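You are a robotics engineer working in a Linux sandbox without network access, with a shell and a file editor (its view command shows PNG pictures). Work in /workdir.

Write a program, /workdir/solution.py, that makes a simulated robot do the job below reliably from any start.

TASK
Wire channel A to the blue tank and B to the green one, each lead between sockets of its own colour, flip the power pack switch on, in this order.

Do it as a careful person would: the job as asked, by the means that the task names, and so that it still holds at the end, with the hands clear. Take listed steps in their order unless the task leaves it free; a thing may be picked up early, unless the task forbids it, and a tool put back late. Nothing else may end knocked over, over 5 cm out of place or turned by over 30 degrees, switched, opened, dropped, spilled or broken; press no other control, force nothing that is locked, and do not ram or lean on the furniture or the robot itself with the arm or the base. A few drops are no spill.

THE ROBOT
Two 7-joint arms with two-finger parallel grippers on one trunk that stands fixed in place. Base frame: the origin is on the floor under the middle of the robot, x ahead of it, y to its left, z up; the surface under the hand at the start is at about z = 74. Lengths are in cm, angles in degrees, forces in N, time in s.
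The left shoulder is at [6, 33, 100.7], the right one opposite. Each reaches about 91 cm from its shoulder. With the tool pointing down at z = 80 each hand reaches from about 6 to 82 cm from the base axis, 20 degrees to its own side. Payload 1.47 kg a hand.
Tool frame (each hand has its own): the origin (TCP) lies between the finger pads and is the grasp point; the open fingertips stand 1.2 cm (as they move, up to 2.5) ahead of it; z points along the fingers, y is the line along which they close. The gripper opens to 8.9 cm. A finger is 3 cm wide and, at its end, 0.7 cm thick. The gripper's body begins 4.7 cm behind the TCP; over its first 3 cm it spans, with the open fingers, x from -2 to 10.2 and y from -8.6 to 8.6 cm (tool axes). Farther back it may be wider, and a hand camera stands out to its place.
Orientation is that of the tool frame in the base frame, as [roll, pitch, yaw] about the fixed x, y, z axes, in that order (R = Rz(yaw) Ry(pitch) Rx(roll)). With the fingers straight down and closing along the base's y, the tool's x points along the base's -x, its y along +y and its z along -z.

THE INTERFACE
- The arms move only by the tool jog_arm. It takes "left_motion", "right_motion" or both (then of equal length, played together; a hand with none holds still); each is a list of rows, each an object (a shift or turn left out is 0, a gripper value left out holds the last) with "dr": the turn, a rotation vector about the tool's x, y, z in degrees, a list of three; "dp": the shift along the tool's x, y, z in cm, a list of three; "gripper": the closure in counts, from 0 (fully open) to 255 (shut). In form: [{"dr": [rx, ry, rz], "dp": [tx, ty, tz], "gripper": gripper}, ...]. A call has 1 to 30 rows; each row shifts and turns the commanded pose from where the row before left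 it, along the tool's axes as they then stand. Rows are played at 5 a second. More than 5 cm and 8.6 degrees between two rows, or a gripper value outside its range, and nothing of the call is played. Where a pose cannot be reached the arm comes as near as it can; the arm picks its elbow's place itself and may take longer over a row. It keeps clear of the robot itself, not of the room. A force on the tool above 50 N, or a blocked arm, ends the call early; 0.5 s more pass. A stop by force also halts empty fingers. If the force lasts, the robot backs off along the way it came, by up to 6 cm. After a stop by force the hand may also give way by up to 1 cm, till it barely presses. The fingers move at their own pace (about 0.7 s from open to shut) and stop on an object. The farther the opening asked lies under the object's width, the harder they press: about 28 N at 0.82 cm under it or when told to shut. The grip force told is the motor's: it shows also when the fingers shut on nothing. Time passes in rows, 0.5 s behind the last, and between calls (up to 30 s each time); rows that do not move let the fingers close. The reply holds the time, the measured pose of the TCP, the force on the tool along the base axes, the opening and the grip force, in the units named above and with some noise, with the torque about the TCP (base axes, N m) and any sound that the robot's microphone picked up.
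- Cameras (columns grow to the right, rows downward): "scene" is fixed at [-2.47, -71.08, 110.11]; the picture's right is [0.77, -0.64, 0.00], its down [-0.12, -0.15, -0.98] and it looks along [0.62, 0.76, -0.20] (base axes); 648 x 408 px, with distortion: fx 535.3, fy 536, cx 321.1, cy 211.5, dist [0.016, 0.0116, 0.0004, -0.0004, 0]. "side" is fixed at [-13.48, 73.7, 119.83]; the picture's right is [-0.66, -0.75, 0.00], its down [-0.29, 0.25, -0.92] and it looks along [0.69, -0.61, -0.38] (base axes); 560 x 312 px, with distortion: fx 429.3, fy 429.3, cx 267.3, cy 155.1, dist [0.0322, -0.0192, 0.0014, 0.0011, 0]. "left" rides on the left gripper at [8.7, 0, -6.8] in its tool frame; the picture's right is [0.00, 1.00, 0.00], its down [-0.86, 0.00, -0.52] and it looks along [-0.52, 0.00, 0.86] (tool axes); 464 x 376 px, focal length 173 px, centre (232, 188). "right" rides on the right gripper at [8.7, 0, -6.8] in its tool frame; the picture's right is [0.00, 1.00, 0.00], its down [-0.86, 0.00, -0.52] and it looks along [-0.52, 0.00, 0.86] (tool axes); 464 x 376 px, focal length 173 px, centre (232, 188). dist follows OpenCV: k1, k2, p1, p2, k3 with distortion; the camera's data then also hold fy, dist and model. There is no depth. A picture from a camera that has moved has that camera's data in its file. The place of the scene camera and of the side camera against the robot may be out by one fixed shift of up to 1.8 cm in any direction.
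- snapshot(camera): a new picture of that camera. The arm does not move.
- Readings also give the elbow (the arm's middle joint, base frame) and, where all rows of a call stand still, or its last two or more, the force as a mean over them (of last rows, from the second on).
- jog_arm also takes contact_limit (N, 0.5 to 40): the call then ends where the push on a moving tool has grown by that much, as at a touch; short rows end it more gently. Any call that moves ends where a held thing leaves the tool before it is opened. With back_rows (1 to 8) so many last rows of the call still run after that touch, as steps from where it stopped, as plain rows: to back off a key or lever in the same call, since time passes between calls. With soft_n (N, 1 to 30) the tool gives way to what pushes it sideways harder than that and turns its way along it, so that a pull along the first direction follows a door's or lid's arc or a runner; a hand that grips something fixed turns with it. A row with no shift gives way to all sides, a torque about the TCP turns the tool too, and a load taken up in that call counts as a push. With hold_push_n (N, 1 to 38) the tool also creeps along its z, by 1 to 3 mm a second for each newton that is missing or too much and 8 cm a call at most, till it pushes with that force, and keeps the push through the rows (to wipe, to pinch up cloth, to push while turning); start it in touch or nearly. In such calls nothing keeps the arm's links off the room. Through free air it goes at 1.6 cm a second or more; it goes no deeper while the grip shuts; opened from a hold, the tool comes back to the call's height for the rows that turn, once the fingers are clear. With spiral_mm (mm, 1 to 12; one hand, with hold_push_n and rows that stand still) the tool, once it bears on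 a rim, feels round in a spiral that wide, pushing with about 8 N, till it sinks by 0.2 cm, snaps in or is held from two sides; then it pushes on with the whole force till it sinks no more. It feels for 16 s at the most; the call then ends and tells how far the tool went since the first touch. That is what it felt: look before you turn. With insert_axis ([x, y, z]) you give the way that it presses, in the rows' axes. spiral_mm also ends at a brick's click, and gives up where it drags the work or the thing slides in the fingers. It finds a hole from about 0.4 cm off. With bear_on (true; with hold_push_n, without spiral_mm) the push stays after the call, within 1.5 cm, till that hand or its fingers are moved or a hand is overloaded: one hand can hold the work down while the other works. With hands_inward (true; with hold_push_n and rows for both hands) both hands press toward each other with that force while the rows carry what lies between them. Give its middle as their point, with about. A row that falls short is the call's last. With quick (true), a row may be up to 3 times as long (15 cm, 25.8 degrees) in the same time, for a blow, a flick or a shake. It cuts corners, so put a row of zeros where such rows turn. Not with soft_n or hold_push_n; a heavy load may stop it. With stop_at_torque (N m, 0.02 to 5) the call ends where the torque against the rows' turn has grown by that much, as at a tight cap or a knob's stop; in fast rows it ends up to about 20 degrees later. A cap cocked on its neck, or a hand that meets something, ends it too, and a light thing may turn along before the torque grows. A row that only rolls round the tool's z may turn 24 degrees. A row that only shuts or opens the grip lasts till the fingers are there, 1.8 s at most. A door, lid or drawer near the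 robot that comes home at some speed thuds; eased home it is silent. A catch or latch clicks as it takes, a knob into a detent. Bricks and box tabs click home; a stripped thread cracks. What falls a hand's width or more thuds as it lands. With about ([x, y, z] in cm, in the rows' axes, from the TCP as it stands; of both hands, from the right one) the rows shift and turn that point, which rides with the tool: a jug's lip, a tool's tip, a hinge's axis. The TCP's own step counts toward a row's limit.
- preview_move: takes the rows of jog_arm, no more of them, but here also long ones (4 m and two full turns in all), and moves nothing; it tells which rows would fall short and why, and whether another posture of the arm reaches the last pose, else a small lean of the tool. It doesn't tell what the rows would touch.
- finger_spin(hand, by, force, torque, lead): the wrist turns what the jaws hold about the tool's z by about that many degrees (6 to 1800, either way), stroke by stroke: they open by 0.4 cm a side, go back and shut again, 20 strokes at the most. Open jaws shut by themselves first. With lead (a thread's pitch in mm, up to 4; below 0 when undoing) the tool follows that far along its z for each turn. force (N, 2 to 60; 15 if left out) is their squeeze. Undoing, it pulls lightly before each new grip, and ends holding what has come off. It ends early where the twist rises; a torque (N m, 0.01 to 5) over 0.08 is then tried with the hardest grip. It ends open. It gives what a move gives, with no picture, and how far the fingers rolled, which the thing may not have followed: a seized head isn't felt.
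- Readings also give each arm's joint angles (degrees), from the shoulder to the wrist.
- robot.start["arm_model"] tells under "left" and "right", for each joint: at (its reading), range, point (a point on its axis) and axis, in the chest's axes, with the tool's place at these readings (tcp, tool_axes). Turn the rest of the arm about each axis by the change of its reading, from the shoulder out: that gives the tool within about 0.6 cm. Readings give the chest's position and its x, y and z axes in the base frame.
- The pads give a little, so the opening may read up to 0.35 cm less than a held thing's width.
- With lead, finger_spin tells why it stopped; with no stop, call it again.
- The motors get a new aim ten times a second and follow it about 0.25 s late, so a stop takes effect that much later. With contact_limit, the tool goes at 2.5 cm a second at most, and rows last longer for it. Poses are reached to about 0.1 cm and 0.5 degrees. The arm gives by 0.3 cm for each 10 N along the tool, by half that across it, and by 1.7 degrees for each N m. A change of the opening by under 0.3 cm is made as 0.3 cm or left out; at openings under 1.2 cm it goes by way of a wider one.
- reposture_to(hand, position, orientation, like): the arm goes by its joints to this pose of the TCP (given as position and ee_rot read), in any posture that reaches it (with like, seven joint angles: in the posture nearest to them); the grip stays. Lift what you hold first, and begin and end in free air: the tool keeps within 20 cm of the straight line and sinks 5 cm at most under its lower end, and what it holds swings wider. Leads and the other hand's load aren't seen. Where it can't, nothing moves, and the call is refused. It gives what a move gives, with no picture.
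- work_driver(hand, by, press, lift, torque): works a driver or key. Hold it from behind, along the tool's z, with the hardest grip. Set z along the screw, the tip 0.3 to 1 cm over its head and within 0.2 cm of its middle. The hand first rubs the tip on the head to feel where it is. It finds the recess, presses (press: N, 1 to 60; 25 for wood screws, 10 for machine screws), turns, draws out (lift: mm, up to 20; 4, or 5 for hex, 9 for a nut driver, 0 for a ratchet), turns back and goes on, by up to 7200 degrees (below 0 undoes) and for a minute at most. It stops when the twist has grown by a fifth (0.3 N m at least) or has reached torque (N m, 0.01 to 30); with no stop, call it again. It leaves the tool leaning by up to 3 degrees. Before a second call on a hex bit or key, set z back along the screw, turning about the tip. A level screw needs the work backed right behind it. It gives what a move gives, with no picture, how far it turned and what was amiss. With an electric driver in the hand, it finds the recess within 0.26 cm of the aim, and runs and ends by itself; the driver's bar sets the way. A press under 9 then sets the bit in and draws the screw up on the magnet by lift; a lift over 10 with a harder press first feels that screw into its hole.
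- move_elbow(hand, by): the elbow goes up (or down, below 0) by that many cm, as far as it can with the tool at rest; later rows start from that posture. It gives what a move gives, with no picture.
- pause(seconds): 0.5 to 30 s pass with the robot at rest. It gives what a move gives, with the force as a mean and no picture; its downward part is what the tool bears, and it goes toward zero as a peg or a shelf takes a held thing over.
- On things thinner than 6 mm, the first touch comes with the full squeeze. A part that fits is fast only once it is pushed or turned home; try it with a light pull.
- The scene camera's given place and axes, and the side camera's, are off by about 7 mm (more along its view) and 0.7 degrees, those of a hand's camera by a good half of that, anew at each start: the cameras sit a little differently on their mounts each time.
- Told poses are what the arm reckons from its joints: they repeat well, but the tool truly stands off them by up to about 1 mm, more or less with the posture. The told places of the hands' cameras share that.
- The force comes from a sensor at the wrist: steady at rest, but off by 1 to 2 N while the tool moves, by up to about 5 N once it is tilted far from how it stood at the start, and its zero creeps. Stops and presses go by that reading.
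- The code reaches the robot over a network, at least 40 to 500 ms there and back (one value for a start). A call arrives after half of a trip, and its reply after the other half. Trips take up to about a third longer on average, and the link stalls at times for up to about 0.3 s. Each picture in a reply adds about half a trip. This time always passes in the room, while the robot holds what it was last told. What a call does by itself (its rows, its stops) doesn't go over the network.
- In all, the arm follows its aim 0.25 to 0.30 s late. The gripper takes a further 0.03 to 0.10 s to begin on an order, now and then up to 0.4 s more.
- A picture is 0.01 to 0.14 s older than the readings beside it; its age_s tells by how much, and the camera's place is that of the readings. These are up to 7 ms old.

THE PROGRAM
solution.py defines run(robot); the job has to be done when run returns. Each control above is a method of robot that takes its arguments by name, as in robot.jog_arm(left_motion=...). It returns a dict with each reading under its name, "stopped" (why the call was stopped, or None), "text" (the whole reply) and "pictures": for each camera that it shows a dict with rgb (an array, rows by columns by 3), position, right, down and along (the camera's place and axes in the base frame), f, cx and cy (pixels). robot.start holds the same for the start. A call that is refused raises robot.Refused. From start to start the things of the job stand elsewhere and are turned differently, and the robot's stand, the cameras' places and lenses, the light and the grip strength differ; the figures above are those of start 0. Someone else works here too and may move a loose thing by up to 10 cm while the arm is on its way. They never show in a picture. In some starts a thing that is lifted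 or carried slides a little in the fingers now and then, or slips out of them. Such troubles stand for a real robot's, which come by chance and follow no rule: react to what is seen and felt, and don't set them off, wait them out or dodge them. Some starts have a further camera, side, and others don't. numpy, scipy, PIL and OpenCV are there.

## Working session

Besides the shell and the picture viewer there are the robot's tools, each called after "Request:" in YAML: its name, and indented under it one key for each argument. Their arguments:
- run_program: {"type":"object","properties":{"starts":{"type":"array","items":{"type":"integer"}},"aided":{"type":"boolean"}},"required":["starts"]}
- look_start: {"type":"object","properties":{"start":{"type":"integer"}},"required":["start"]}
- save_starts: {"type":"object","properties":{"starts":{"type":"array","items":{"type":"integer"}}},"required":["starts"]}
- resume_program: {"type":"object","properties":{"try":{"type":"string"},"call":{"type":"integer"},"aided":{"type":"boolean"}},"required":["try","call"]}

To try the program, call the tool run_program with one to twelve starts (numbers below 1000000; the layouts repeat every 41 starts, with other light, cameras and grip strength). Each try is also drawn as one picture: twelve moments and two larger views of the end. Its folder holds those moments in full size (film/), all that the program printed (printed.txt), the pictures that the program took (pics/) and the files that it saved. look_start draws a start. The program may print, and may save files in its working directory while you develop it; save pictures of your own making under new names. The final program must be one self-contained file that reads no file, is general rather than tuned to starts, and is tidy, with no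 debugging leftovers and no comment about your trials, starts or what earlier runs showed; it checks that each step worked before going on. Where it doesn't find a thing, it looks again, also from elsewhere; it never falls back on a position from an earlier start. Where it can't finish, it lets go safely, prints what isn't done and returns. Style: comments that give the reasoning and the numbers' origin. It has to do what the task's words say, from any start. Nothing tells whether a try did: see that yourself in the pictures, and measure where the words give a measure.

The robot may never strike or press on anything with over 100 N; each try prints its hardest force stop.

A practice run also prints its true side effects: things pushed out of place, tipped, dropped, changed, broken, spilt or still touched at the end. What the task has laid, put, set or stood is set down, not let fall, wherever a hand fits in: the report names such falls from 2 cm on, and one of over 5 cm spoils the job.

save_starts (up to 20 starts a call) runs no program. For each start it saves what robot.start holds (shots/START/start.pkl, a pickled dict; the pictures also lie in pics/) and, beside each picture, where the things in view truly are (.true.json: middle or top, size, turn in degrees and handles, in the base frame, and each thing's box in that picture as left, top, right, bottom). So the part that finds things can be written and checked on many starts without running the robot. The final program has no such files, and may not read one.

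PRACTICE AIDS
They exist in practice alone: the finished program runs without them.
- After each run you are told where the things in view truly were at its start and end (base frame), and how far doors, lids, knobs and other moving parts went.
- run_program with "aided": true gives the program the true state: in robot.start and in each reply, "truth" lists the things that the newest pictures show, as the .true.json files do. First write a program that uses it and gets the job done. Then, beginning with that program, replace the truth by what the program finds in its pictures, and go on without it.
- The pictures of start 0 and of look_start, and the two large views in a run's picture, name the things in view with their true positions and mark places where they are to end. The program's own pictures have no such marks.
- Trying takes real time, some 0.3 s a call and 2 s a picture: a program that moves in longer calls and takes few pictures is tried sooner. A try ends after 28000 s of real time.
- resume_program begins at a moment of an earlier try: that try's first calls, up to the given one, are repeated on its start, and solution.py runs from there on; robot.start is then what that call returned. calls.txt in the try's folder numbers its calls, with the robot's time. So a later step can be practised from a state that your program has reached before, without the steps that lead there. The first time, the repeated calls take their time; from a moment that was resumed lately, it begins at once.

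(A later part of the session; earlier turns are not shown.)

```bash
cd /workdir && wc -l src/*.py && cat src/0*.py src/1*.py src/2*.py
```

```text
   59 src/00_head.py
  253 src/10_geom.py
  303 src/20_view.py
  238 src/30_plugs.py
  115 src/40_hand.py
  222 src/50_bench.py
  118 src/55_insert.py
  393 src/60_job.py
 1701 total
"""Wire a twin power pack to two blotting tanks, then switch it on.

Each hand works on its own side. It takes a plug from above, with its camera over
the pin, looks at pin and socket in one picture and pushes the plug home by feel.
Everything is found with the hand cameras, which are calibrated first.

Lengths are in cm, angles in degrees, forces in N. The sizes of the things were
measured in calibrated pictures; those of the gripper are from its data and outline.
"""
from contextlib import suppress
from dataclasses import dataclass, field, replace
from functools import cache
from itertools import permutations, product

import cv2
import numpy as np
from scipy.ndimage import map_coordinates
from scipy.optimize import least_squares, linear_sum_assignment, minimize
from scipy.signal import find_peaks
from scipy.spatial.distance import cdist
from scipy.spatial.transform import Rotation

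UP = np.array([0.0, 0.0, 1.0])
TABLE = 74.0                    # height of the bench, from the robot's data

# A socket is a flat coloured ring round a hole, at one height on pack and tanks.
SOCKET_Z = TABLE + 4.8
RING_OUTER, RING_INNER, HOLE = 0.95, 0.47, 0.25     # radii
PACK_SOCKETS = [("A", "black", 7.1), ("A", "red", 2.9), ("B", "black", -2.9), ("B", "red", -7.1)]
TANK_SOCKETS = [("black", 6.0), ("red", -6.0)]      # to the left of the front's middle
LID_BOTTOM = TABLE + 3.7        # a tank is coloured from here up
ROCKER_Z = TABLE + 9.7          # middle of the rocker's face
ROCKER_BACK = 2.3               # its pivot, behind the pack's front

# A plug is a square bar with a pin in front and a tapered boot behind.
BODY_LENGTH, BODY_WIDTH, PIN_LENGTH, BOOT_LENGTH = 3.0, 1.2, 1.7, 1.0
PLUG_Z = TABLE + BODY_WIDTH / 2
PIN_TIP = np.array([BODY_LENGTH / 2 + PIN_LENGTH, 0, 0])       # from the body's centre
# A lead runs straight for this far behind a plug's centre, then this far to its middle.
STRAIGHT, HALF_LEAD = 5.5, 22.0
CABLE_GRIP = TABLE + 0.1        # fingertips here reach under the middle of a 0.4 cm cable
STIFF = 3.5                     # this much cable behind a seated plug stops a finger

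TIP = 2.5           # nearly shut fingertips stand this far ahead of the TCP
FINGER_HALF = 1.5   # half a finger's width
WIDE = 8.9          # the full opening
TILT = 10.0         # lifts the camera over the cases, and costs little pad on the plug
HIGH = TABLE + 13.5     # fingertips at this height clear the tanks' handles by 3 cm
CARRY = SOCKET_Z + 0.5  # just over the cables that leave the sockets, so a slip falls little
STAND_OFF = 7.3     # with a held pin this far from a case, the camera sees the socket
CLOSE = 0.8         # a pin this far from a case is sure not to touch it yet
GIVE = np.array([0.04, 0.02, 0.02])     # cm that a held pin yields to 1 N: along it, sideways, up
TUG = 5.0           # a pull on a lead that does not yet drag a tank


class Trouble(Exception):
    """A step did not work; the message says which."""


# ---------------------------------------------------------------- geometry

def ahead(yaw):
    """The level unit vector of a heading."""
    return np.array([np.cos(np.radians(yaw)), np.sin(np.radians(yaw)), 0.0])


def level_axes(yaw):
    """Rows: along the heading, to its left, up."""
    return np.array([ahead(yaw), ahead(yaw + 90), UP])


def wrap(angle, middle=0.0):
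    """The same angle, within half a turn of middle."""
    return (angle - middle + 180) % 360 - 180 + middle


def box(xs, ys, zs):
    """All points with these coordinates: a box's corners, or a grid."""
    return np.array(list(product(xs, ys, zs)), float)


def hull_distance(corners, points):
    """Signed distance of 2D points from the convex hull of corners; below 0 inside."""
    hull = corners[cv2.convexHull(corners.astype(np.float32), returnPoints=False)[:, 0]]
    sides = np.roll(hull, -1, axis=0) - hull
    normals = np.c_[sides[:, 1], -sides[:, 0]] / np.linalg.norm(sides, axis=1)[:, None]
    return (points @ normals.T - (hull * normals).sum(1)).max(-1)


def make_pose(tips, yaw, tilt=TILT, lean=0.0):
    """A hand's pose: the point between the shut fingertips and three angles.

    yaw is the heading of the camera's side, tilt swings the fingers toward that
    heading, and lean rolls the hand about it.
    """
    return np.r_[tips, yaw, lean, tilt]


def shifted(pose, shift):
    return pose + np.r_[shift, 0, 0, 0]


def raised(pose, height=HIGH):
    return shifted(pose, (height - pose[2]) * UP)


def sweep(poses, shift, turn):
    """Poses along straight lines through the given ones, at most a shift and a turn apart."""
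    path = [poses[0]]
    for start, end in zip(poses, poses[1:]):
        change = end - start
        count = int(max(np.linalg.norm(change[:3]) / shift, np.linalg.norm(change[3:]) / turn)) + 1
        path += list(np.linspace(start, end, count + 1)[1:])
    return path


def tool_frame(pose):
    """The TCP and the tool's axes (columns) of a pose."""
    axes = Rotation.from_euler("ZXY", pose[3:] * [1, 1, -1], degrees=True).as_matrix()
    axes = axes * [1, -1, -1]
    return pose[:3] - TIP * axes[:, 2], axes


def gripper_parts(opening):
    """Corner points of the gripper's convex parts, in the tool frame.

    Each finger rides on a parallelogram of 5.5 cm links, so its knuckle stands far
    out even when the jaws are nearly shut.
    """
    def joint(y, z):
        return box((-1.5, 1.5), (y - 0.8, y + 0.8), (z - 0.8, z + 0.8))

    pad = opening / 2
    swing = np.arcsin((pad - 0.9) / 5.5)
    tip = 5.5 * np.cos(swing) - 3.0
    inner, outer = joint(pad + 1.1, tip - 4.6), joint(pad + 2.6, tip - 6.1)
    knuckle = joint(3.5 + 5 * np.sin(swing + 0.33), 5 * np.cos(swing + 0.33) - 9.1)
    half = [box((-1.5, 1.5), (pad, pad + 0.8), (tip - 4.2, tip)),
            box((-0.9, 0.9), (pad, pad + 1.5), (tip - 4.2, tip - 1.3)),
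            np.r_[inner, outer, joint(2.0, -7.6)],
            np.r_[outer, knuckle, joint(3.5, -9.1)]]
    body = np.r_[box((-2.2, 2.2), (-4.2, 4.2), (-4.5,)), box((-3.8, 3.8), (-5.3, 5.3), (-9.0,))]
    return half + [part * [1, -1, 1] for part in half] + [body]


@cache
def hand_points(opening):
    """Points all over the gripper, its camera and the box on its back, in the tool frame."""
    parts = gripper_parts(opening) + [box((7.2, 11.4), (-2.1, 2.1), (-9.9, -5.7)),
                                      box((-7, 4), (-3, 3), (-18, -10))]
    mixes = np.linspace(0, 0.5, 4)[:, None, None, None]
    points = [(mixes * part + (1 - mixes) * part[:, None]).reshape(-1, 3) for part in parts]
    return np.unique((np.concatenate(points) * 4).round(), axis=0) / 4


# ---------------------------------------------------------------- the things

# A plug's convex parts in its own axes: body, boot with the cable's stiff end, pin.
PLUG_PARTS = [box((-1.5, 1.5), (-0.6, 0.6), (-0.6, 0.6)),
              np.r_[box((-1.5,), (-0.36, 0.36), (-0.2, 0.2)),
                    box((-3.2,), (-0.15, 0.15), (-0.2, 0))],
              box((1.5, 3.2), (-0.2, 0.2), (-0.2, 0.2))]


@dataclass(eq=False)
class Case:
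    """The pack or a tank. Its own axes: into its front, to the left, up."""
    name: str
    size: tuple                 # depth, width, height
    place: np.ndarray = None    # x and y of the middle of its front, heading into it
    sockets: list = field(default_factory=list)

    def to_base(self, points, place=None):
        """Points given in the case's axes (heights from the floor), in the base frame."""
        x, y, yaw = self.place if place is None else place
        return np.asarray(points) @ level_axes(yaw) + [x, y, 0]

    def to_own(self, points):
        return (points - [*self.place[:2], 0]) @ level_axes(self.place[2]).T

    def corners(self, place=None, bottom=TABLE, margin=0.0):
        depth, width, height = self.size
        half = width / 2 + margin
        return self.to_base(
            box((-margin, depth + margin), (-half, half), (bottom, TABLE + height)), place)

    def distance(self, points, cable=0.0):
        """Distance from the case, what stands on its top, its plugs and so much of their cables."""
        depth, width, height = self.size
        top = TABLE + height
        knob = ROCKER_BACK if self.name == "pack" else depth / 2    # rocker or handle
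        solids = [((0, -width / 2, TABLE), (depth, width / 2, top)),
                  ((knob - 1.6, -2.6, top), (knob + 1.6, 2.6, top + 1.2))]
        solids += [((-BODY_LENGTH - BOOT_LENGTH - cable, s.left - 0.6, SOCKET_Z - 0.6),
                    (0, s.left + 0.6, SOCKET_Z + 0.6)) for s in self.sockets if s.plug]
        own = self.to_own(points)
        beyond = np.array([np.maximum(low - own, own - high) for low, high in solids])
        inside = np.minimum(beyond.max(-1), 0)
        return (np.linalg.norm(np.maximum(beyond, 0), axis=-1) + inside).min(0)


@dataclass(eq=False)
class Socket:
    case: Case
    name: str
    colour: str
    left: float                 # from the middle of the front
    plug: object = None         # the plug that is home in it
    sighted: bool = False       # just placed exactly by a look
    delays: int = 0             # how often it was left empty because a plug lay under it

    def mouth(self, place=None):
        return self.case.to_base([0, self.left, SOCKET_Z], place)

    def seated(self):
        """A plug as it stands when it is home in this socket."""
        centre = self.case.to_base([-BODY_LENGTH / 2, self.left, SOCKET_Z])
        return Plug(self.colour, centre, self.case.place[2])

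    def overhangs(self, plug):
        """Whether a plug in this socket would keep the fingers from this one on the bench."""
        inward, left, _ = self.case.to_own(plug.centre)
        return -BODY_LENGTH - BOOT_LENGTH - STIFF < inward < 0 and abs(left - self.left) < 4


@dataclass(eq=False)
class Plug:
    colour: str
    centre: np.ndarray          # of the body
    yaw: float                  # where the pin points
    score: float = 0.0          # how well it matched the picture, up to about 1
    missed: int = 0             # looks at its place since it was last seen there
    partner: object = None      # the plug at the lead's other end
    caught: bool = False        # its lead has held it back
    dragged: bool = False       # the last try at dislodging it was a drag

    def adopt(self, seen):
        self.centre, self.yaw, self.score, self.missed = seen.centre, seen.yaw, seen.score, 0

    def to_base(self, points):
        return self.centre + np.asarray(points) @ level_axes(self.yaw)

    def distance(self, points):
        """Distance from the plug, taken as a round bar; below 0 inside."""
        own = (points - self.centre) @ level_axes(self.yaw).T
        return np.linalg.norm(own - np.clip(own, [-1.5, 0, 0], [2, 0, 0]), axis=-1) - BODY_WIDTH / 2


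@dataclass
class Grip:
    """How a plug sits in a hand."""
    plug: Plug
    pose: np.ndarray            # of the hand when it took the plug
    opening: float              # of the jaws before they shut
    square: bool                # a level plug in the usual grip: fit to be plugged in
    centre: np.ndarray = None   # of the plug, in the tool frame
    axes: np.ndarray = None     # of the plug (rows), in the tool frame
    tugs: list = field(default_factory=list)    # where it was held back, and the way of the pull

    def to_tool(self, points):
        return self.centre + np.asarray(points) @ self.axes

    def to_base(self, points, pose):
        tcp, axes = tool_frame(pose)
        return tcp + self.to_tool(points) @ axes.T

    def facing(self, socket, offset, lean):
        """The hand's pose that puts the pin's tip at an offset (in, left, up) from a socket."""
        yaw = socket.case.place[2]
        pose = make_pose(socket.mouth() + offset @ level_axes(yaw), yaw, lean=lean)
        return shifted(pose, pose[:3] - self.to_base(PIN_TIP, pose))


def lie(first, second):
    """Points along the lead between two plugs.

    It keeps the bend in its middle, so it lies as a V on the side that the boots point to.
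    """
    a, b = (plug.to_base([-STRAIGHT, 0, 0]) for plug in (first, second))
    across = np.cross(b - a, UP)
    span = np.linalg.norm(across)
    depth = np.copysign(np.sqrt(max(HALF_LEAD ** 2 - span ** 2 / 4, 0)),
                        across @ (a - first.centre + b - second.centre))
    corners = [first.centre, a, (a + b) / 2 + depth * across / span, b, second.centre]
    return np.linspace(corners[:-1], corners[1:], 16, axis=1).reshape(-1, 3)


def leeway(plug, spots, joints):
    """How far a plug at these spots stays from the leads that are plugged in before it.

    A cable hinders most where it hangs from a socket, so farther out it counts as less near.
    """
    seated, gaps = {}, np.full(len(spots), np.inf)
    for other, socket in joints:
        if other is plug:
            break
        seated[other] = socket.seated()
        ends = [end for end in (seated[other], seated.get(other.partner, other.partner))
                if end.centre[2] > PLUG_Z + 1]
        points = lie(*ends) if ends[1:] else ends[0].to_base(box(range(-9, 1), (0,), (0,)))
        out = cdist(points, [end.centre for end in ends]).min(1)
        apart = cdist(np.array(spots)[:, :2], points[:, :2]) + np.maximum(out - 10, 0) / 5
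        gaps = np.minimum(gaps, apart.min(1))
    return gaps


def in_the_way(plug, joints):
    """Whether the first joint's lead would come to lie too near this plug."""
    # The fingers need 2.5 cm round a plug, and a lead's lie is known to 2 cm.
    return leeway(plug, [plug.centre], joints[:1])[0] < 4.5


# ---------------------------------------------------------------- pictures

# The hand camera as specified: its place, and the columns right, down and along.
CAMERA_PLACE = np.array([8.65, 0.0, -6.8])
CAMERA_AXES = Rotation.from_euler("xyz", [-31.15, 0, 90], degrees=True).as_matrix()

# Straight pieces of one open finger's outline (tool frame), with a count of samples.
# Walking along them in the picture, the dark finger is on the right.
FINGER_EDGES = [((1.499, -5.211, 0.201), (1.513, -5.194, 0.950), 6),
                ((1.455, -5.020, 1.118), (1.454, -4.720, 1.118), 3),
                ((1.100, -4.492, 1.142), (-1.100, -4.492, 1.133), 12),
                ((-1.380, -4.432, 0.799), (-1.412, -4.446, -2.001), 16),
                ((1.050, -6.969, -4.244), (1.018, -6.372, -3.613), 12)]


class Camera:
    """A hand's pinhole camera. error is its mount's shift and turn, in its own axes."""

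    def __init__(self, picture):
        self.focal = picture["f"]
        self.centre = np.array([picture["cx"], picture["cy"]]) - 0.5    # in pixel indices
        self.error = np.zeros(6)

    def mount(self):
        turn = Rotation.from_rotvec(self.error[3:], degrees=True).as_matrix()
        return CAMERA_PLACE + CAMERA_AXES @ self.error[:3], CAMERA_AXES @ turn

    def project(self, points):
        """Pixels of points given in the tool frame."""
        place, axes = self.mount()
        seen = (points - place) @ axes
        return self.focal * seen[..., :2] / np.maximum(seen[..., 2:], 0.5) + self.centre

    def finger_outline(self, shifts=0.0):
        """Pixels on both open fingers' outlines, and the outward normals there."""
        points = np.concatenate([np.linspace(a, b, n) for a, b, n in FINGER_EDGES])
        ways = np.concatenate([[np.subtract(b, a)] * n for a, b, n in FINGER_EDGES])
        points = np.r_[points, points * [1, -1, 1]] - shifts
        pixels = self.project(points)
        ways = self.project(points + 0.01 * np.r_[ways, ways * [-1, 1, -1]]) - pixels
        ways /= np.linalg.norm(ways, axis=-1, keepdims=True)
        return pixels, ways[..., ::-1] * [1, -1]

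    def search_mount(self, rgb):
        """Shift the mount to where the fingers' outline has most contrast, coarse to fine."""
        grey = np.log(rgb.max(2) + np.float32(20))
        for step, count, reach in ((0.15, 12, 3.0), (0.04, 5, 1.5)):
            smooth = cv2.GaussianBlur(grey, (0, 0), reach / 2)
            line = step * np.arange(-count, count + 1)
            shifts = box(line, line, line)
            pixels, normals = self.finger_outline((shifts @ CAMERA_AXES.T)[:, None])
            outside, inside = (sample(smooth, pixels + s * normals) for s in (reach, -reach))
            self.error[:3] += shifts[np.minimum(outside - inside, 1.0).mean(1).argmax()]

    def finger_edges(self, rgb):
        """The outline as seen, to a fraction of a pixel, and which samples are sound."""
        pixels, normals = self.finger_outline()
        steps = np.arange(-4, 4.01, 0.25)
        lines = pixels[:, None] + steps[:, None] * normals[:, None]
        grey = cv2.GaussianBlur(rgb.mean(2), (0, 0), 0.7)
        slope = np.gradient(sample(grey, lines, order=3), axis=1)
        weight = np.clip(slope - slope.max(1, keepdims=True) / 2, 1e-9, None)
        found = pixels + (weight @ steps / weight.sum(1))[:, None] * normals
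        return found, (slope.max(1) > 2) & within(rgb, pixels, 4)


def sample(image, pixels, order=1):
    return map_coordinates(image, [pixels[..., 1], pixels[..., 0]], order=order, mode="nearest")


def within(image, pixels, margin=0):
    size = np.array(image.shape[1::-1])
    return ((pixels >= margin) & (pixels <= size - 1 - margin)).all(-1)


def disc(diameter):
    size = int(diameter) | 1
    return cv2.getStructuringElement(cv2.MORPH_ELLIPSE, (size, size))


def tint(rgb, colour):
    """How strongly pixels are red, green or blue: near 0 for grey, about 0.2 for the paints."""
    red, green, blue = np.moveaxis(rgb.astype(np.float32), -1, 0)
    excess = {"red": red - np.maximum(green, blue), "green": green - np.maximum(red, blue),
              "blue": blue - (red + green) / 2}[colour]
    return excess / (red + green + blue + 30)    # the 30 quiets the grain in dark places


class View:
    """A hand camera's picture, with the tool's frame at that moment."""

    def __init__(self, camera, rgb, tcp, axes, opening):
        self.camera, self.rgb, self.tcp, self.axes, self.opening = camera, rgb, tcp, axes, opening

    def eye(self):
        return self.tcp + self.axes @ self.camera.mount()[0]

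    def project(self, points):
        return self.camera.project((points - self.tcp) @ self.axes)

    def drop(self, pixels, z):
        """Where the rays through these pixels meet the level plane at height z."""
        flat = (np.asarray(pixels, float) - self.camera.centre) / self.camera.focal
        rays = np.insert(flat, 2, 1.0, axis=-1) @ (self.axes @ self.camera.mount()[1]).T
        eye = self.eye()
        return eye + rays * (z - eye[2]) / np.minimum(rays[..., 2:], -0.05)

    def clear(self):
        """Mask of the pixels that the gripper does not cover."""
        mask = np.ones(self.rgb.shape[:2], np.uint8)
        for part in gripper_parts(self.opening):
            outline = self.camera.project(part).round().astype(np.int32)
            cv2.fillConvexPoly(mask, cv2.convexHull(outline), 0)
        return cv2.erode(mask, disc(5), borderValue=0)

    def unwarp(self, points, image=None):
        """The picture, or a mask of its size, sampled at a 2D grid of points in space."""
        image = self.rgb if image is None else image
        pixels = self.project(points).astype(np.float32)
        return cv2.remap(image.astype(np.float32), pixels, None, cv2.INTER_LINEAR)


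def plane(origin, across, down, columns, rows):
    """A grid of points in space: origin + column * across + row * down."""
    return origin + columns[None, :, None] * across + rows[:, None, None] * down


# ---------------------------------------------------------------- finding the cases

def paint_edge(view, colour):
    """Pixels on the edge of the largest patch of a paint, but not where something cuts it off."""
    paint = tint(cv2.GaussianBlur(view.rgb, (0, 0), 0.8), colour)
    mask = np.uint8(paint > np.median(paint) + 0.06)    # the median is the camera's colour cast
    mask = cv2.morphologyEx(cv2.morphologyEx(mask, cv2.MORPH_CLOSE, disc(7)),    # cables, letters
                            cv2.MORPH_OPEN, disc(7))
    contours = cv2.findContours(mask, cv2.RETR_EXTERNAL, cv2.CHAIN_APPROX_NONE)[0]
    pixels = max(contours, key=cv2.contourArea, default=np.zeros((0, 1, 2), int))[:, 0]
    return pixels[sample(cv2.erode(view.clear(), disc(3)), pixels, order=0) > 0]


def find_tank(tank, views):
    """A tank's place, from its lid's silhouette fitted to the paint; None if it doesn't fit."""
    view, edge = max(((view, paint_edge(view, tank.name)) for view in views),
                     key=lambda item: len(item[1]))
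    outline = view.drop(edge, TABLE + tank.size[2])[:, :2]
    if len(edge) < 100 or cv2.contourArea(outline.astype(np.float32)) < 150:    # a lid has 260 cm2
        return None

    def misfit(place):
        return hull_distance(view.project(tank.corners(place, LID_BOTTOM)), edge)

    limits = np.array([np.inf, np.inf, 80])     # the sockets face the robot
    fit = min((least_squares(misfit, [*outline.mean(0) - 5 * ahead(yaw)[:2], yaw],
                             bounds=(-limits, limits), loss="cauchy") for yaw in (-40, 0, 40)),
              key=lambda result: result.cost)
    return fit.x if np.median(np.abs(fit.fun)) < 2.5 else None


def pack_front():
    """Points on the pack (own axes) and their colours: labels, rings and rocker on grey."""
    front = box((0,), np.arange(-9.9, 10, 0.6), SOCKET_Z + np.arange(-1.5, 4, 0.6))
    top = box(np.arange(1, 4, 0.6), np.arange(-3, 3.1, 0.6), (ROCKER_Z,))
    points = np.r_[front, top]
    left, above = points[:, 1], points[:, 2] - SOCKET_Z
    colours = np.full(points.shape, 1.0, np.float32)
    colours[(np.abs(np.abs(left) - 5) < 3.5) & (np.abs(above - 2.6) < 1)] = 0.35, 0.5, 0.75
    colours[(points[:, 0] > 0) & (np.abs(left) < 1)] = 0.3, 0.8, 0.4
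    for _, colour, middle in PACK_SOCKETS:
        ring = np.hypot(left - middle, above) < RING_OUTER
        colours[ring] = (1, 0.45, 0.45) if colour == "red" else 0.4
    return points, colours


def find_pack(views):
    """The pack's place: where on the bench its front matches best. None if nowhere well."""
    points, colours = pack_front()
    masks = [view.clear() for view in views]

    def match(spots, yaw):
        front = spots[:, None] + points @ level_axes(yaw)
        total, weight = 0.0, 0.3        # the 0.3 counts against a front that is barely seen
        for view, mask in zip(views, masks):
            shown = view.unwarp(front, mask) * ((spots - view.eye()) @ ahead(yaw) > 6)[:, None]
            total += shown.mean(1) * correlation(view.unwarp(front), colours, shown[..., None])
            weight += shown.mean(1)
        return total / weight

    def mismatch(place):
        return -match(np.array([[place[0], place[1], 0]]), place[2])[0]

    spots = box(range(38, 82), range(-26, 27), (0,))
    guesses = [np.r_[spots[match(spots, yaw).argmax(), :2], yaw] for yaw in range(-36, 37, 6)]
    place, cost = min((refine(mismatch, guess, [0.5, 0.5, 3]) for guess in guesses),
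                      key=lambda result: result[1])
    return place if cost < -0.5 else None


def correlation(seen, model, weight):
    """Weighted normalised correlation over the last two axes: points and channels."""
    weight = weight + np.float32(1e-6)
    seen, model = (a - (a * weight).sum(-2, keepdims=True) / weight.sum(-2, keepdims=True)
                   for a in (seen, model))
    both, first, second = ((a * b * weight).sum((-1, -2))
                           for a, b in ((seen, model), (seen, seen), (model, model)))
    return both / np.sqrt(first * second + 1e-9)


def refine(cost, guess, steps):
    """The nearest minimum of a cost, and its value."""
    simplex = np.r_[np.zeros((1, len(steps))), np.eye(len(steps))]
    fit = minimize(lambda scaled: cost(guess + scaled * steps), simplex[0], method="Nelder-Mead",
                   options={"initial_simplex": simplex, "xatol": 0.05, "fatol": 1e-3})
    return guess + fit.x * steps, fit.fun


def find_ring(view, socket, reach):
    """The pixel of an empty socket's middle, within reach of where it is expected, or None."""
    yaw, step, radius = socket.case.place[2], 0.04, RING_OUTER + 0.2
    sight = socket.mouth() - view.eye()
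    if sight @ ahead(yaw) < 0.2 * np.linalg.norm(sight):    # the front is seen edge-on
        return None
    half, margin = int(radius / step), int(reach / step)
    line = step * np.arange(-half - margin, half + margin + 1)
    front = plane(socket.mouth(), ahead(yaw - 90), -UP, line, line)
    rgb = view.unwarp(front)
    # Red and black rings both lack green and blue; the fronts all have one of them.
    light = rgb[..., 1] + rgb[..., 2]
    away = np.hypot(*np.meshgrid(line[margin:-margin], line[margin:-margin]))
    ring = (away < RING_OUTER) & (away > RING_INNER)
    model = cv2.GaussianBlur(1 - (ring | (away < HOLE)).astype(np.float32), (0, 0), 1.5)
    scores = cv2.matchTemplate(light, model, cv2.TM_CCOEFF_NORMED,
                               mask=(away < radius).astype(np.float32))
    shown = cv2.matchTemplate(view.unwarp(front, view.clear()), ring.astype(np.float32),
                              cv2.TM_CCORR) / ring.sum()
    scores = np.where((shown > 0.97) & np.isfinite(scores), scores, 0)
    row, column = np.unravel_index(scores.argmax(), scores.shape)
    if scores[row, column] < 0.6 or not 0 < min(row, column) <= max(row, column) < 2 * margin:
        return None
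    paint = rgb[row:row + len(ring), column:column + len(ring)][ring].mean(0)
    if (tint(paint, "red") > 0.06) != (socket.colour == "red"):
        return None
    return view.project(front[row + half, column + half])


def find_heading(view, socket, mouth):
    """A case's heading: that of the plane through a socket on which its edges lie most level."""
    _, width, height = socket.case.size
    lefts = np.arange(0.5 - width / 2, width / 2 - 0.5, 0.2) - socket.left
    ups = np.arange(-1, height + 1, 0.05) + TABLE - SOCKET_Z
    clear = view.clear()

    def sharpness(yaw):
        front = plane(mouth, ahead(yaw + 90), UP, lefts, ups)
        shown = view.unwarp(front, clear)[..., None] > 0.99
        steps = np.diff(np.log(view.unwarp(front) + 20), axis=0) * shown[1:] * shown[:-1]
        return np.sum(steps.sum(1) ** 2)

    return max(socket.case.place[2] + np.arange(-10, 10, 0.2), key=sharpness)


def align(view, socket):
    """Correct a case's place by an empty socket's ring. Tells whether the view shows it."""
    case, before = socket.case, socket.case.place
    # Seen steeply from above, a ring that stands a little farther off seems far higher up.
    for farther in (0, 1, -0.8, 2.2):
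        case.place = before + farther * ahead(before[2])
        pixel = find_ring(view, socket, 2.0)
        if pixel is not None:
            mouth = view.drop(pixel, SOCKET_Z)
            yaw = find_heading(view, socket, mouth)
            case.place = np.r_[(mouth - socket.left * ahead(yaw + 90))[:2], yaw]
            return True
    case.place = before
    return False


def calibrate(camera, views, cases=()):
    """Fit a camera's mount, and the cases' places, to its open-handed views.

    The fingers fix the mount's shift. Rings seen from several sides fix its turn.
    """
    for reach in (1.2, 0.5):
        edges = [camera.finger_edges(view.rgb) for view in views]
        rings = [(view, socket, find_ring(view, socket, reach))
                 for view in views for case in cases for socket in case.sockets]
        rings = [ring for ring in rings if ring[2] is not None]
        before = np.array([case.place for case in cases]).reshape(-1, 3)

        def misfit(values):
            camera.error, bloom, places = values[:6].copy(), values[6], values[7:].reshape(-1, 3)
            for case, place in zip(cases, places):
                case.place = place.copy()
            pixels, normals = camera.finger_outline()
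            # Each term is divided by its scatter; bloom is how far light eats into dark edges.
            return np.concatenate(
                [(((pixels - found) * normals).sum(1) + bloom)[sound] / 0.4
                 for found, sound in edges]
                + [(view.project(socket.mouth()) - pixel) / 0.4 for view, socket, pixel in rings]
                + [camera.error[3:] / 0.3, [bloom / 0.15], ((places - before) / [1, 1, 3]).ravel()])

        misfit(least_squares(misfit, np.r_[camera.error, 0, before.ravel()], loss="soft_l1").x)
```

```bash
cd /workdir && cat src/3*.py src/4*.py
```

```text
# ---------------------------------------------------------------- finding the plugs

class TopView:
    """A picture redrawn as seen from straight above, true to scale at one height.

    shown masks the cells that the camera sees, and cables marks thin lines. paint holds two
    layers for each colour of lead, from 0 to 1: where it shows, and where it may also be.
    """
    CELL = 0.125
    BARS = list(map(np.uint8, (np.ones((1, 11)), np.ones((11, 1)), np.eye(9), np.eye(9)[::-1])))

    def __init__(self, view, middle, reach, solids, edge=0.0):
        self.eye = view.eye()
        line = np.arange(-reach, reach, self.CELL)
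        self.points = plane(middle, ahead(0), ahead(90), line, line)
        # Seen flatter than 30 degrees, a plug's height smears its outline too much.
        sight = self.points - self.eye
        steep = -sight[..., 2] > 0.5 * np.linalg.norm(sight, axis=-1)
        clear = view.unwarp(self.points, view.clear()) > 0.99
        self.shown = (steep & clear & (self.points[..., 0] > edge)).astype(np.uint8)
        for solid in solids:
            cv2.fillConvexPoly(self.shown, cv2.convexHull(self.cells(self.shadow(solid))), 0)
        rgb = cv2.GaussianBlur(view.unwarp(self.points), (0, 0), 0.7)
        # The bench's own colour near each cell: the opening removes the pins' glints.
        bench = cv2.morphologyEx(rgb * self.shown[..., None], cv2.MORPH_OPEN, disc(0.8 / self.CELL))
        bench = cv2.dilate(bench, np.ones((round(3 / self.CELL),) * 2)) + 1
        red = np.clip(tint(rgb, "red") / 0.2 - 0.3, 0, 1)
        # Shadows keep over half of the bench's brightness, black plastic about a quarter.
        dark = np.clip((0.7 - rgb.max(2) / bench.max(2)) / 0.35, 0, 1)
        black = dark * np.clip(1 - 1.5 * red, 0, 1)
        self.paint = {}
        for colour, own, other in (("red", red, black), ("black", black, red)):
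            # Under a cable of the other colour, a plug may go on as it is on both sides of it.
            bridged = np.max([cv2.morphologyEx(own, cv2.MORPH_CLOSE, bar) for bar in self.BARS], 0)
            bridged = np.where(cv2.dilate(other, disc(3)) > 0.3, bridged, own)
            self.paint[colour] = np.dstack([own, bridged]) * self.shown[..., None]
        # Cables of both colours lack green; unlike shadows they are thin, so a closing fills them.
        filled = cv2.morphologyEx(rgb[..., 1], cv2.MORPH_CLOSE, disc(1.1 / self.CELL))
        self.cables = (rgb[..., 1] < 0.68 * filled) * self.shown
        self.light = np.log(rgb[..., 1] + 20)

    def shadow(self, points):
        """Where points in space appear in this plane."""
        sight = points - self.eye
        depth = self.points[0, 0, 2] - self.eye[2]
        return (self.eye + sight * depth / np.minimum(sight[..., 2:], -0.3))[..., :2]

    def cells(self, points):
        """Column and row of points in this plane."""
        return ((points[..., :2] - self.points[0, 0, :2]) / self.CELL).round().astype(np.int32)

    def at(self, layer, points):
        """A layer's values at points in this plane; 0 outside it."""
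        cells = self.cells(points)
        return sample(layer, cells, order=0) * within(layer, cells)

    def shows(self, plug):
        """Whether the camera sees nearly all of the place of this plug."""
        outline = box(np.linspace(-2.5, 2.5, 9), (-0.8, 0, 0.8), (0,))
        return self.at(self.shown, plug.to_base(outline)).mean() > 0.85

    def outlines(self, place, points):
        """Distances of points in this plane from a plug at (x, y, yaw): its plastic, its pin."""
        centre, axes = [place[0], place[1], self.points[0, 0, 2]], level_axes(place[2])
        body, tail, pin = (hull_distance(self.shadow(centre + part @ axes), points[:, :2])
                           for part in PLUG_PARTS)
        return np.minimum(body, tail), pin

    def window(self, near, layer):
        """The points round a plug's place, whether they are shown, and a layer's values there."""
        inside = np.linalg.norm(self.points[..., :2] - near[:2], axis=-1) < 4.2
        return self.points[inside], self.shown[inside], layer[inside]

    def matcher(self, colour, near):
        """A function that tells how well a plug at (x, y, yaw) matches what is seen near here."""
        points, shown, paint = self.window(near, self.paint[colour])

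        def match(place):
            away, pin = self.outlines(place, points)
            around = np.clip((0.8 - np.minimum(away, pin)) / 0.2, 0, 1)
            model = np.clip(0.5 - away / 0.25, 0, 1)
            seen = (1 - model) * paint[:, 0] + model * paint[:, 1]
            agreement = correlation(seen[:, None], model[:, None], (around * shown)[:, None])
            # A shadow can have a plug's shape, but not its depth of colour.
            return agreement * min(1.0, 1.5 * (seen @ model) / (model.sum() + 1))

        return match

    def settle(self, plug):
        """Slide a plug along itself to its sharpest outline: gloss and shade mislead the paint."""
        points, shown, light = self.window(plug.centre, self.light)

        def contrast(centre):
            away = self.outlines([*centre[:2], plug.yaw], points)[0]
            return np.cov(away, light, aweights=np.exp(-(away / 0.31) ** 2) * shown)[0, 1]

        plug.centre = max(plug.to_base(box(np.arange(-0.8, 0.81, 0.05), (0,), (0,))), key=contrast)
        return plug

    def plugs(self, colour):
        """The plugs of a colour that lie in this plane, best first."""
        thick = cv2.morphologyEx(self.paint[colour], cv2.MORPH_OPEN, disc(0.85 / self.CELL))
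        thick = cv2.GaussianBlur(thick, (0, 0), 0.7 / self.CELL)
        peaks = thick == cv2.dilate(thick, disc(1.6 / self.CELL))
        peaks &= (thick > 0.15) & (thick < 0.97)    # neither a speck nor a broad patch
        seeds = self.points[peaks.nonzero()[:2]][np.argsort(-thick[peaks])]
        repeated = np.triu(cdist(seeds, seeds) < 0.4, 1).any(0)
        found = []
        for seed in seeds[~repeated][:20]:
            match = self.matcher(colour, seed)
            yaw = max(range(0, 360, 20), key=lambda yaw: match([*seed[:2], yaw]))
            place, cost = min((refine(lambda place: -match(place), np.r_[seed[:2], yaw + flip],
                                      [0.3, 0.3, 8]) for flip in (0, 180)), key=lambda fit: fit[1])
            found.append(Plug(colour, np.r_[place[:2], seed[2]], wrap(place[2]), -cost))
        plugs = []
        for plug in sorted(found, key=lambda plug: -plug.score):
            if plug.score > 0.55 and all(other.distance(plug.centre) > 0.3 for other in plugs):
                plugs.append(plug)
        # Against a case, one flank is hidden: a clear match needs only its spine in view.
        spine = box(range(-3, 2), (0,), (0,))
        return [self.settle(plug) for plug in plugs if self.shows(plug)
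                or (plug.score > 0.85 and self.at(self.shown, plug.to_base(spine)).all())]

    def trace(self, plug):
        """Points 1 cm apart on the cable behind a plug, each with its heading toward the plug."""
        # Any thin line counts; the colour decides at a crossing.
        cable = cv2.GaussianBlur(self.cables * (0.5 + self.paint[plug.colour][..., 1]), (0, 0), 1.5)
        point, yaw, piece = plug.to_base([-3, 0, 0]), plug.yaw, np.arange(0.5, 2.5, 0.1)[:, None]
        for _ in range(14):     # farther on, it may be rising toward a socket
            cover, yaw = max((self.at(cable, point - piece * ahead(way)).mean(), way)
                             for way in yaw + np.arange(-36, 37, 3))
            if cover < 0.2:
                return
            point = point - ahead(yaw)
            yield point, yaw


def find_edge(views, limit):
    """The x of the bench's near edge: the last line before limit with a colour step all along."""
    xs = np.arange(12, limit, 0.5)
    grid = plane(TABLE * UP, ahead(0), ahead(90), xs, np.arange(-40.0, 41))
    tone = np.concatenate([np.log(view.unwarp(grid) + 10) for view in views])
    tone = np.dstack([tone.mean(2) / 8, tone[..., 0] - tone[..., 1]])    # hue counts most
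    steps = np.percentile(np.linalg.norm(tone[:, 2:] - tone[:, :-2], axis=2), 35, axis=0)
    lines = find_peaks(steps, height=0.035, distance=5)[0]      # grain gives about 0.01
    return xs[lines[-1] + 1] if len(lines) else None


def find_overhang(tops, plug, edge):
    """A pose for gripping a lost plug's cable where it runs out to the bench's edge, or None."""
    spots = box((edge + 3.5, edge + 6), plug.centre[1] + np.arange(-20, 20, 0.1), (CABLE_GRIP,))
    yaws = range(120, 241, 5)
    pieces = np.array([spots[:, None] + np.outer(np.linspace(-2.5, 2.5, 21), ahead(yaw))
                       for yaw in yaws])
    cover = np.max([top.at(top.cables * top.paint[plug.colour][..., 0], pieces).mean(-1)
                    for top in tops], axis=0)
    # The farther from where the plug lay, the more likely a cable is the other lead's.
    aside = np.abs(spots[:, 1] - plug.centre[1])
    merit = (cover > 0.4) * cover / (spots[:, 0] - edge) / (aside + 15)
    turn, spot = np.unravel_index(merit.argmax(), merit.shape)
    return make_pose(spots[spot], yaws[turn], 0) if merit.any() else None


def count_plugs(tops, colour):
    """The plugs of a colour that these views agree on, best supported first."""
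    sightings = [top.plugs(colour) for top in tops]

    def support(plug):
        return sum(max((other.score - 0.4 for other in seen if other.distance(plug.centre) < 0.5),
                       default=-0.2 * top.shows(plug)) for top, seen in zip(tops, sightings))

    plugs = []
    for plug in sorted(sum(sightings, []), key=lambda plug: -plug.score):
        if support(plug) > 0.3 and all(other.distance(plug.centre) > 0.5 for other in plugs):
            plugs.append(plug)
    return sorted(plugs, key=support, reverse=True)


def unlikeness(first, second):
    """How far two plugs are from lying alike; 5 cm count as much as 60 degrees."""
    return (np.sum((first.centre - second.centre) ** 2) / 25
            + (wrap(first.yaw - second.yaw) / 60) ** 2)


def pair_up(plugs):
    """Four plugs of a colour as two leads: the left one first, each with its nearer end first.

    A lead lies doubled, so its plugs are side by side and its loop is behind them.
    """
    a, b, c, d = sorted(plugs, key=lambda plug: plug.centre[0])
    leads = min(([[a, b], [c, d]], [[a, c], [b, d]], [[a, d], [b, c]]),
                key=lambda leads: sum(unlikeness(*lead) for lead in leads))
    for first, second in leads:
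        first.partner, second.partner = second, first
    return sorted(leads, key=lambda lead: -lie(*lead)[:, 1].mean())


def follow(plugs, top):
    """Update known plugs from a new view, each by the sighting most like it. Returns those seen."""
    updated = []
    for colour in {plug.colour for plug in plugs}:
        known, seen = [plug for plug in plugs if plug.colour == colour], top.plugs(colour)
        for plug in known:
            plug.missed += top.shows(plug)
        # A plug may also stay unseen, but the longer it is missed the farther it may have gone.
        costs = np.array([[unlikeness(plug, new) + 10 * max(0.85 - new.score, 0) for new in seen]
                          + [1.0 + 9 * plug.missed] * len(known) for plug in known])
        costs[costs < 0.5] -= 1000      # one that lies where it lay is not taken for a lost one
        for plug, choice in zip(known, linear_sum_assignment(costs)[1]):
            if choice < len(seen):
                plug.adopt(seen[choice])
                updated.append(plug)
    return updated


def is_seated(view, socket):
    """Whether a view from above shows a plug standing straight out of this socket."""
    yaw, margin = socket.case.place[2], 8       # the case's place may be 8 mm out
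    across, out = np.arange(-2, 2.05, 0.1), np.arange(0, 5.3, 0.1)
    top = plane(socket.mouth() + BODY_WIDTH / 2 * UP, ahead(yaw - 90), -ahead(yaw), across, out)
    beside = np.abs(across) > np.where(out < BODY_LENGTH, BODY_WIDTH / 2, 0.25)[:, None]
    model = cv2.GaussianBlur(beside.astype(np.float32), (0, 0), 1)[margin:-margin, margin:-margin]
    return cv2.matchTemplate(view.unwarp(top)[..., 1], model, cv2.TM_CCOEFF_NORMED).max() > 0.6


def slide_in_hand(view, grip):
    """How far a held plug's front seems to be ahead of where it was gripped; inf if unseen."""
    along = np.arange(-1.0, 1.5, 0.02)
    # The camera sees the front face's lower edge against the bench, beside the pin.
    edge = plane(np.array([BODY_LENGTH, 0, -BODY_WIDTH]) / 2, ahead(0), ahead(90),
                 along, np.array([-0.42, -0.34, 0.34, 0.42]))
    green = view.unwarp(view.tcp + grip.to_tool(edge) @ view.axes.T)[..., 1].mean(0)
    dark, light = np.percentile(green, [10, 90])
    if light < 1.6 * dark or green[0] > (dark + light) / 2:
        return np.inf
    return along[np.argmax(green > (dark + light) / 2)]


# ---------------------------------------------------------------- the hands

class Hand:
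    """One arm with its gripper and camera. Both hands share the newest readings."""

    def __init__(self, robot, readings, name):
        self.robot, self.readings, self.name = robot, readings, name
        self.side = 1 if name == "left" else -1
        self.camera = Camera(robot.start["pictures"][name])

    def read(self, key):
        return np.array(self.readings[f"{self.name}_{key}"], float)

    def frame(self):
        axes = Rotation.from_euler("xyz", self.read("ee_rot"), degrees=True).as_matrix()
        return self.read("position"), axes

    def within_wrist(self, yaw):
        """The heading as the wrist can reach it: its dead spot is behind, on the outside."""
        return wrap(yaw, -25 * self.side)

    def pose(self):
        tcp, axes = self.frame()
        yaw, lean, tilt = Rotation.from_matrix(axes * [1, -1, -1]).as_euler("ZXY", degrees=True)
        return make_pose(tcp + TIP * axes[:, 2], self.within_wrist(yaw), -tilt, lean)

    def rows(self, poses):
        poses = [np.r_[pose[:3], self.within_wrist(pose[3]), pose[4:]] for pose in poses]
        # With the TCP's own swing, 4 cm and 6.8 degrees keep a row within its limits.
        frames = [tool_frame(pose) for pose in sweep([self.pose()] + poses, 4, 6.8)]
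        return [{"dp": ((end - start) @ axes).tolist(),
                 "dr": Rotation.from_matrix(axes.T @ turned).as_rotvec(degrees=True).tolist()}
                for (start, axes), (end, turned) in zip(frames, frames[1:])]

    def note(self, reply):
        self.readings.update(reply, heard=reply.get("heard") or "")

    def play(self, rows, **options):
        """Play rows, 30 to a call. Tells whether they ran to their end."""
        for first in range(0, len(rows), 30):
            motion = {f"{self.name}_motion": rows[first:first + 30]}
            self.note(self.robot.jog_arm(**motion, **options))
            if self.readings["stopped"]:
                return False
        return True

    def is_at(self, pose):
        miss = self.pose() - pose
        return np.linalg.norm(miss[:3]) < 0.8 and np.abs(wrap(miss[3:])).max() < 4

    def move(self, *poses, **options):
        """Go through poses. Tells whether the hand arrived."""
        return self.play(self.rows(poses), **options) and self.is_at(poses[-1])

    def pull(self):
        """The level direction of the force on the hand; shorter than 1 where it is faint."""
        force = self.read("contact_force") * [1, 1, 0]
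        return force / (np.linalg.norm(force) + 0.5)

    def rise(self):
        """Go up, giving way to the pull of any cable that hangs on the fingers."""
        for limit in (TUG, TUG, 2 * TUG, 3 * TUG):
            if self.pose()[2] > HIGH - 1 or self.move(raised(self.pose()), contact_limit=limit):
                return
            self.nudge(4 * self.pull(), contact_limit=TUG)

    def lower(self, pose):
        """Go down to a grip, gently for the last 2.5 cm. Tells whether the hand got near enough."""
        if self.move(shifted(pose, 2.5 * UP), contact_limit=8):
            self.nudge(pose[:3] - self.pose()[:3], 0.4, contact_limit=5)
        return self.pose()[2] < pose[2] + 0.6       # a fingertip may rest on a cable

    def pinch(self, pose):
        """Go down over a cable and shut the jaws. Tells whether they hold it."""
        self.grip(3.0)
        if self.lower(pose):
            self.grip(0)
        return self.holds()

    def travel(self, pose):
        """Go, above everything on the bench, to a high pose. Tells whether the hand arrived."""
        self.rise()
        if not self.move(pose):
            tcp, axes = tool_frame(pose)
            angles = Rotation.from_matrix(axes).as_euler("xyz", degrees=True)
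            with suppress(self.robot.Refused):      # another posture of the arm may reach it
                self.note(self.robot.reposture_to(hand=self.name, position=tcp.tolist(),
                                                  orientation=angles.tolist()))
        return self.is_at(pose)

    def park(self):
        """Go where the hand is out of the other's way and out of its pictures."""
        self.travel(make_pose([36, 42 * self.side, 100], -90 * self.side))

    def nudge(self, shift, step=1.0, **options):
        """Shift the commanded pose along the base axes: finer than move, and right under load."""
        count = int(np.linalg.norm(shift) / step) + 1
        return self.play([{"dp": (shift @ self.frame()[1] / count).tolist()}] * count, **options)

    def holds(self):
        return self.read("opening") > 0.25 and self.read("grip_force") > 5

    def grip(self, opening):
        self.play([{"gripper": round(255 * (1 - opening / WIDE))}])

    def release(self, opening):
        """Open the jaws and draw them off a plug the way they point."""
        self.grip(opening)
        self.nudge(-1.5 * self.frame()[1][:, 2], 2.0)

    def look(self):
        rgb = self.robot.snapshot(camera=self.name)["pictures"][self.name]["rgb"]
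        return View(self.camera, rgb, *self.frame(), float(self.read("opening")))
```

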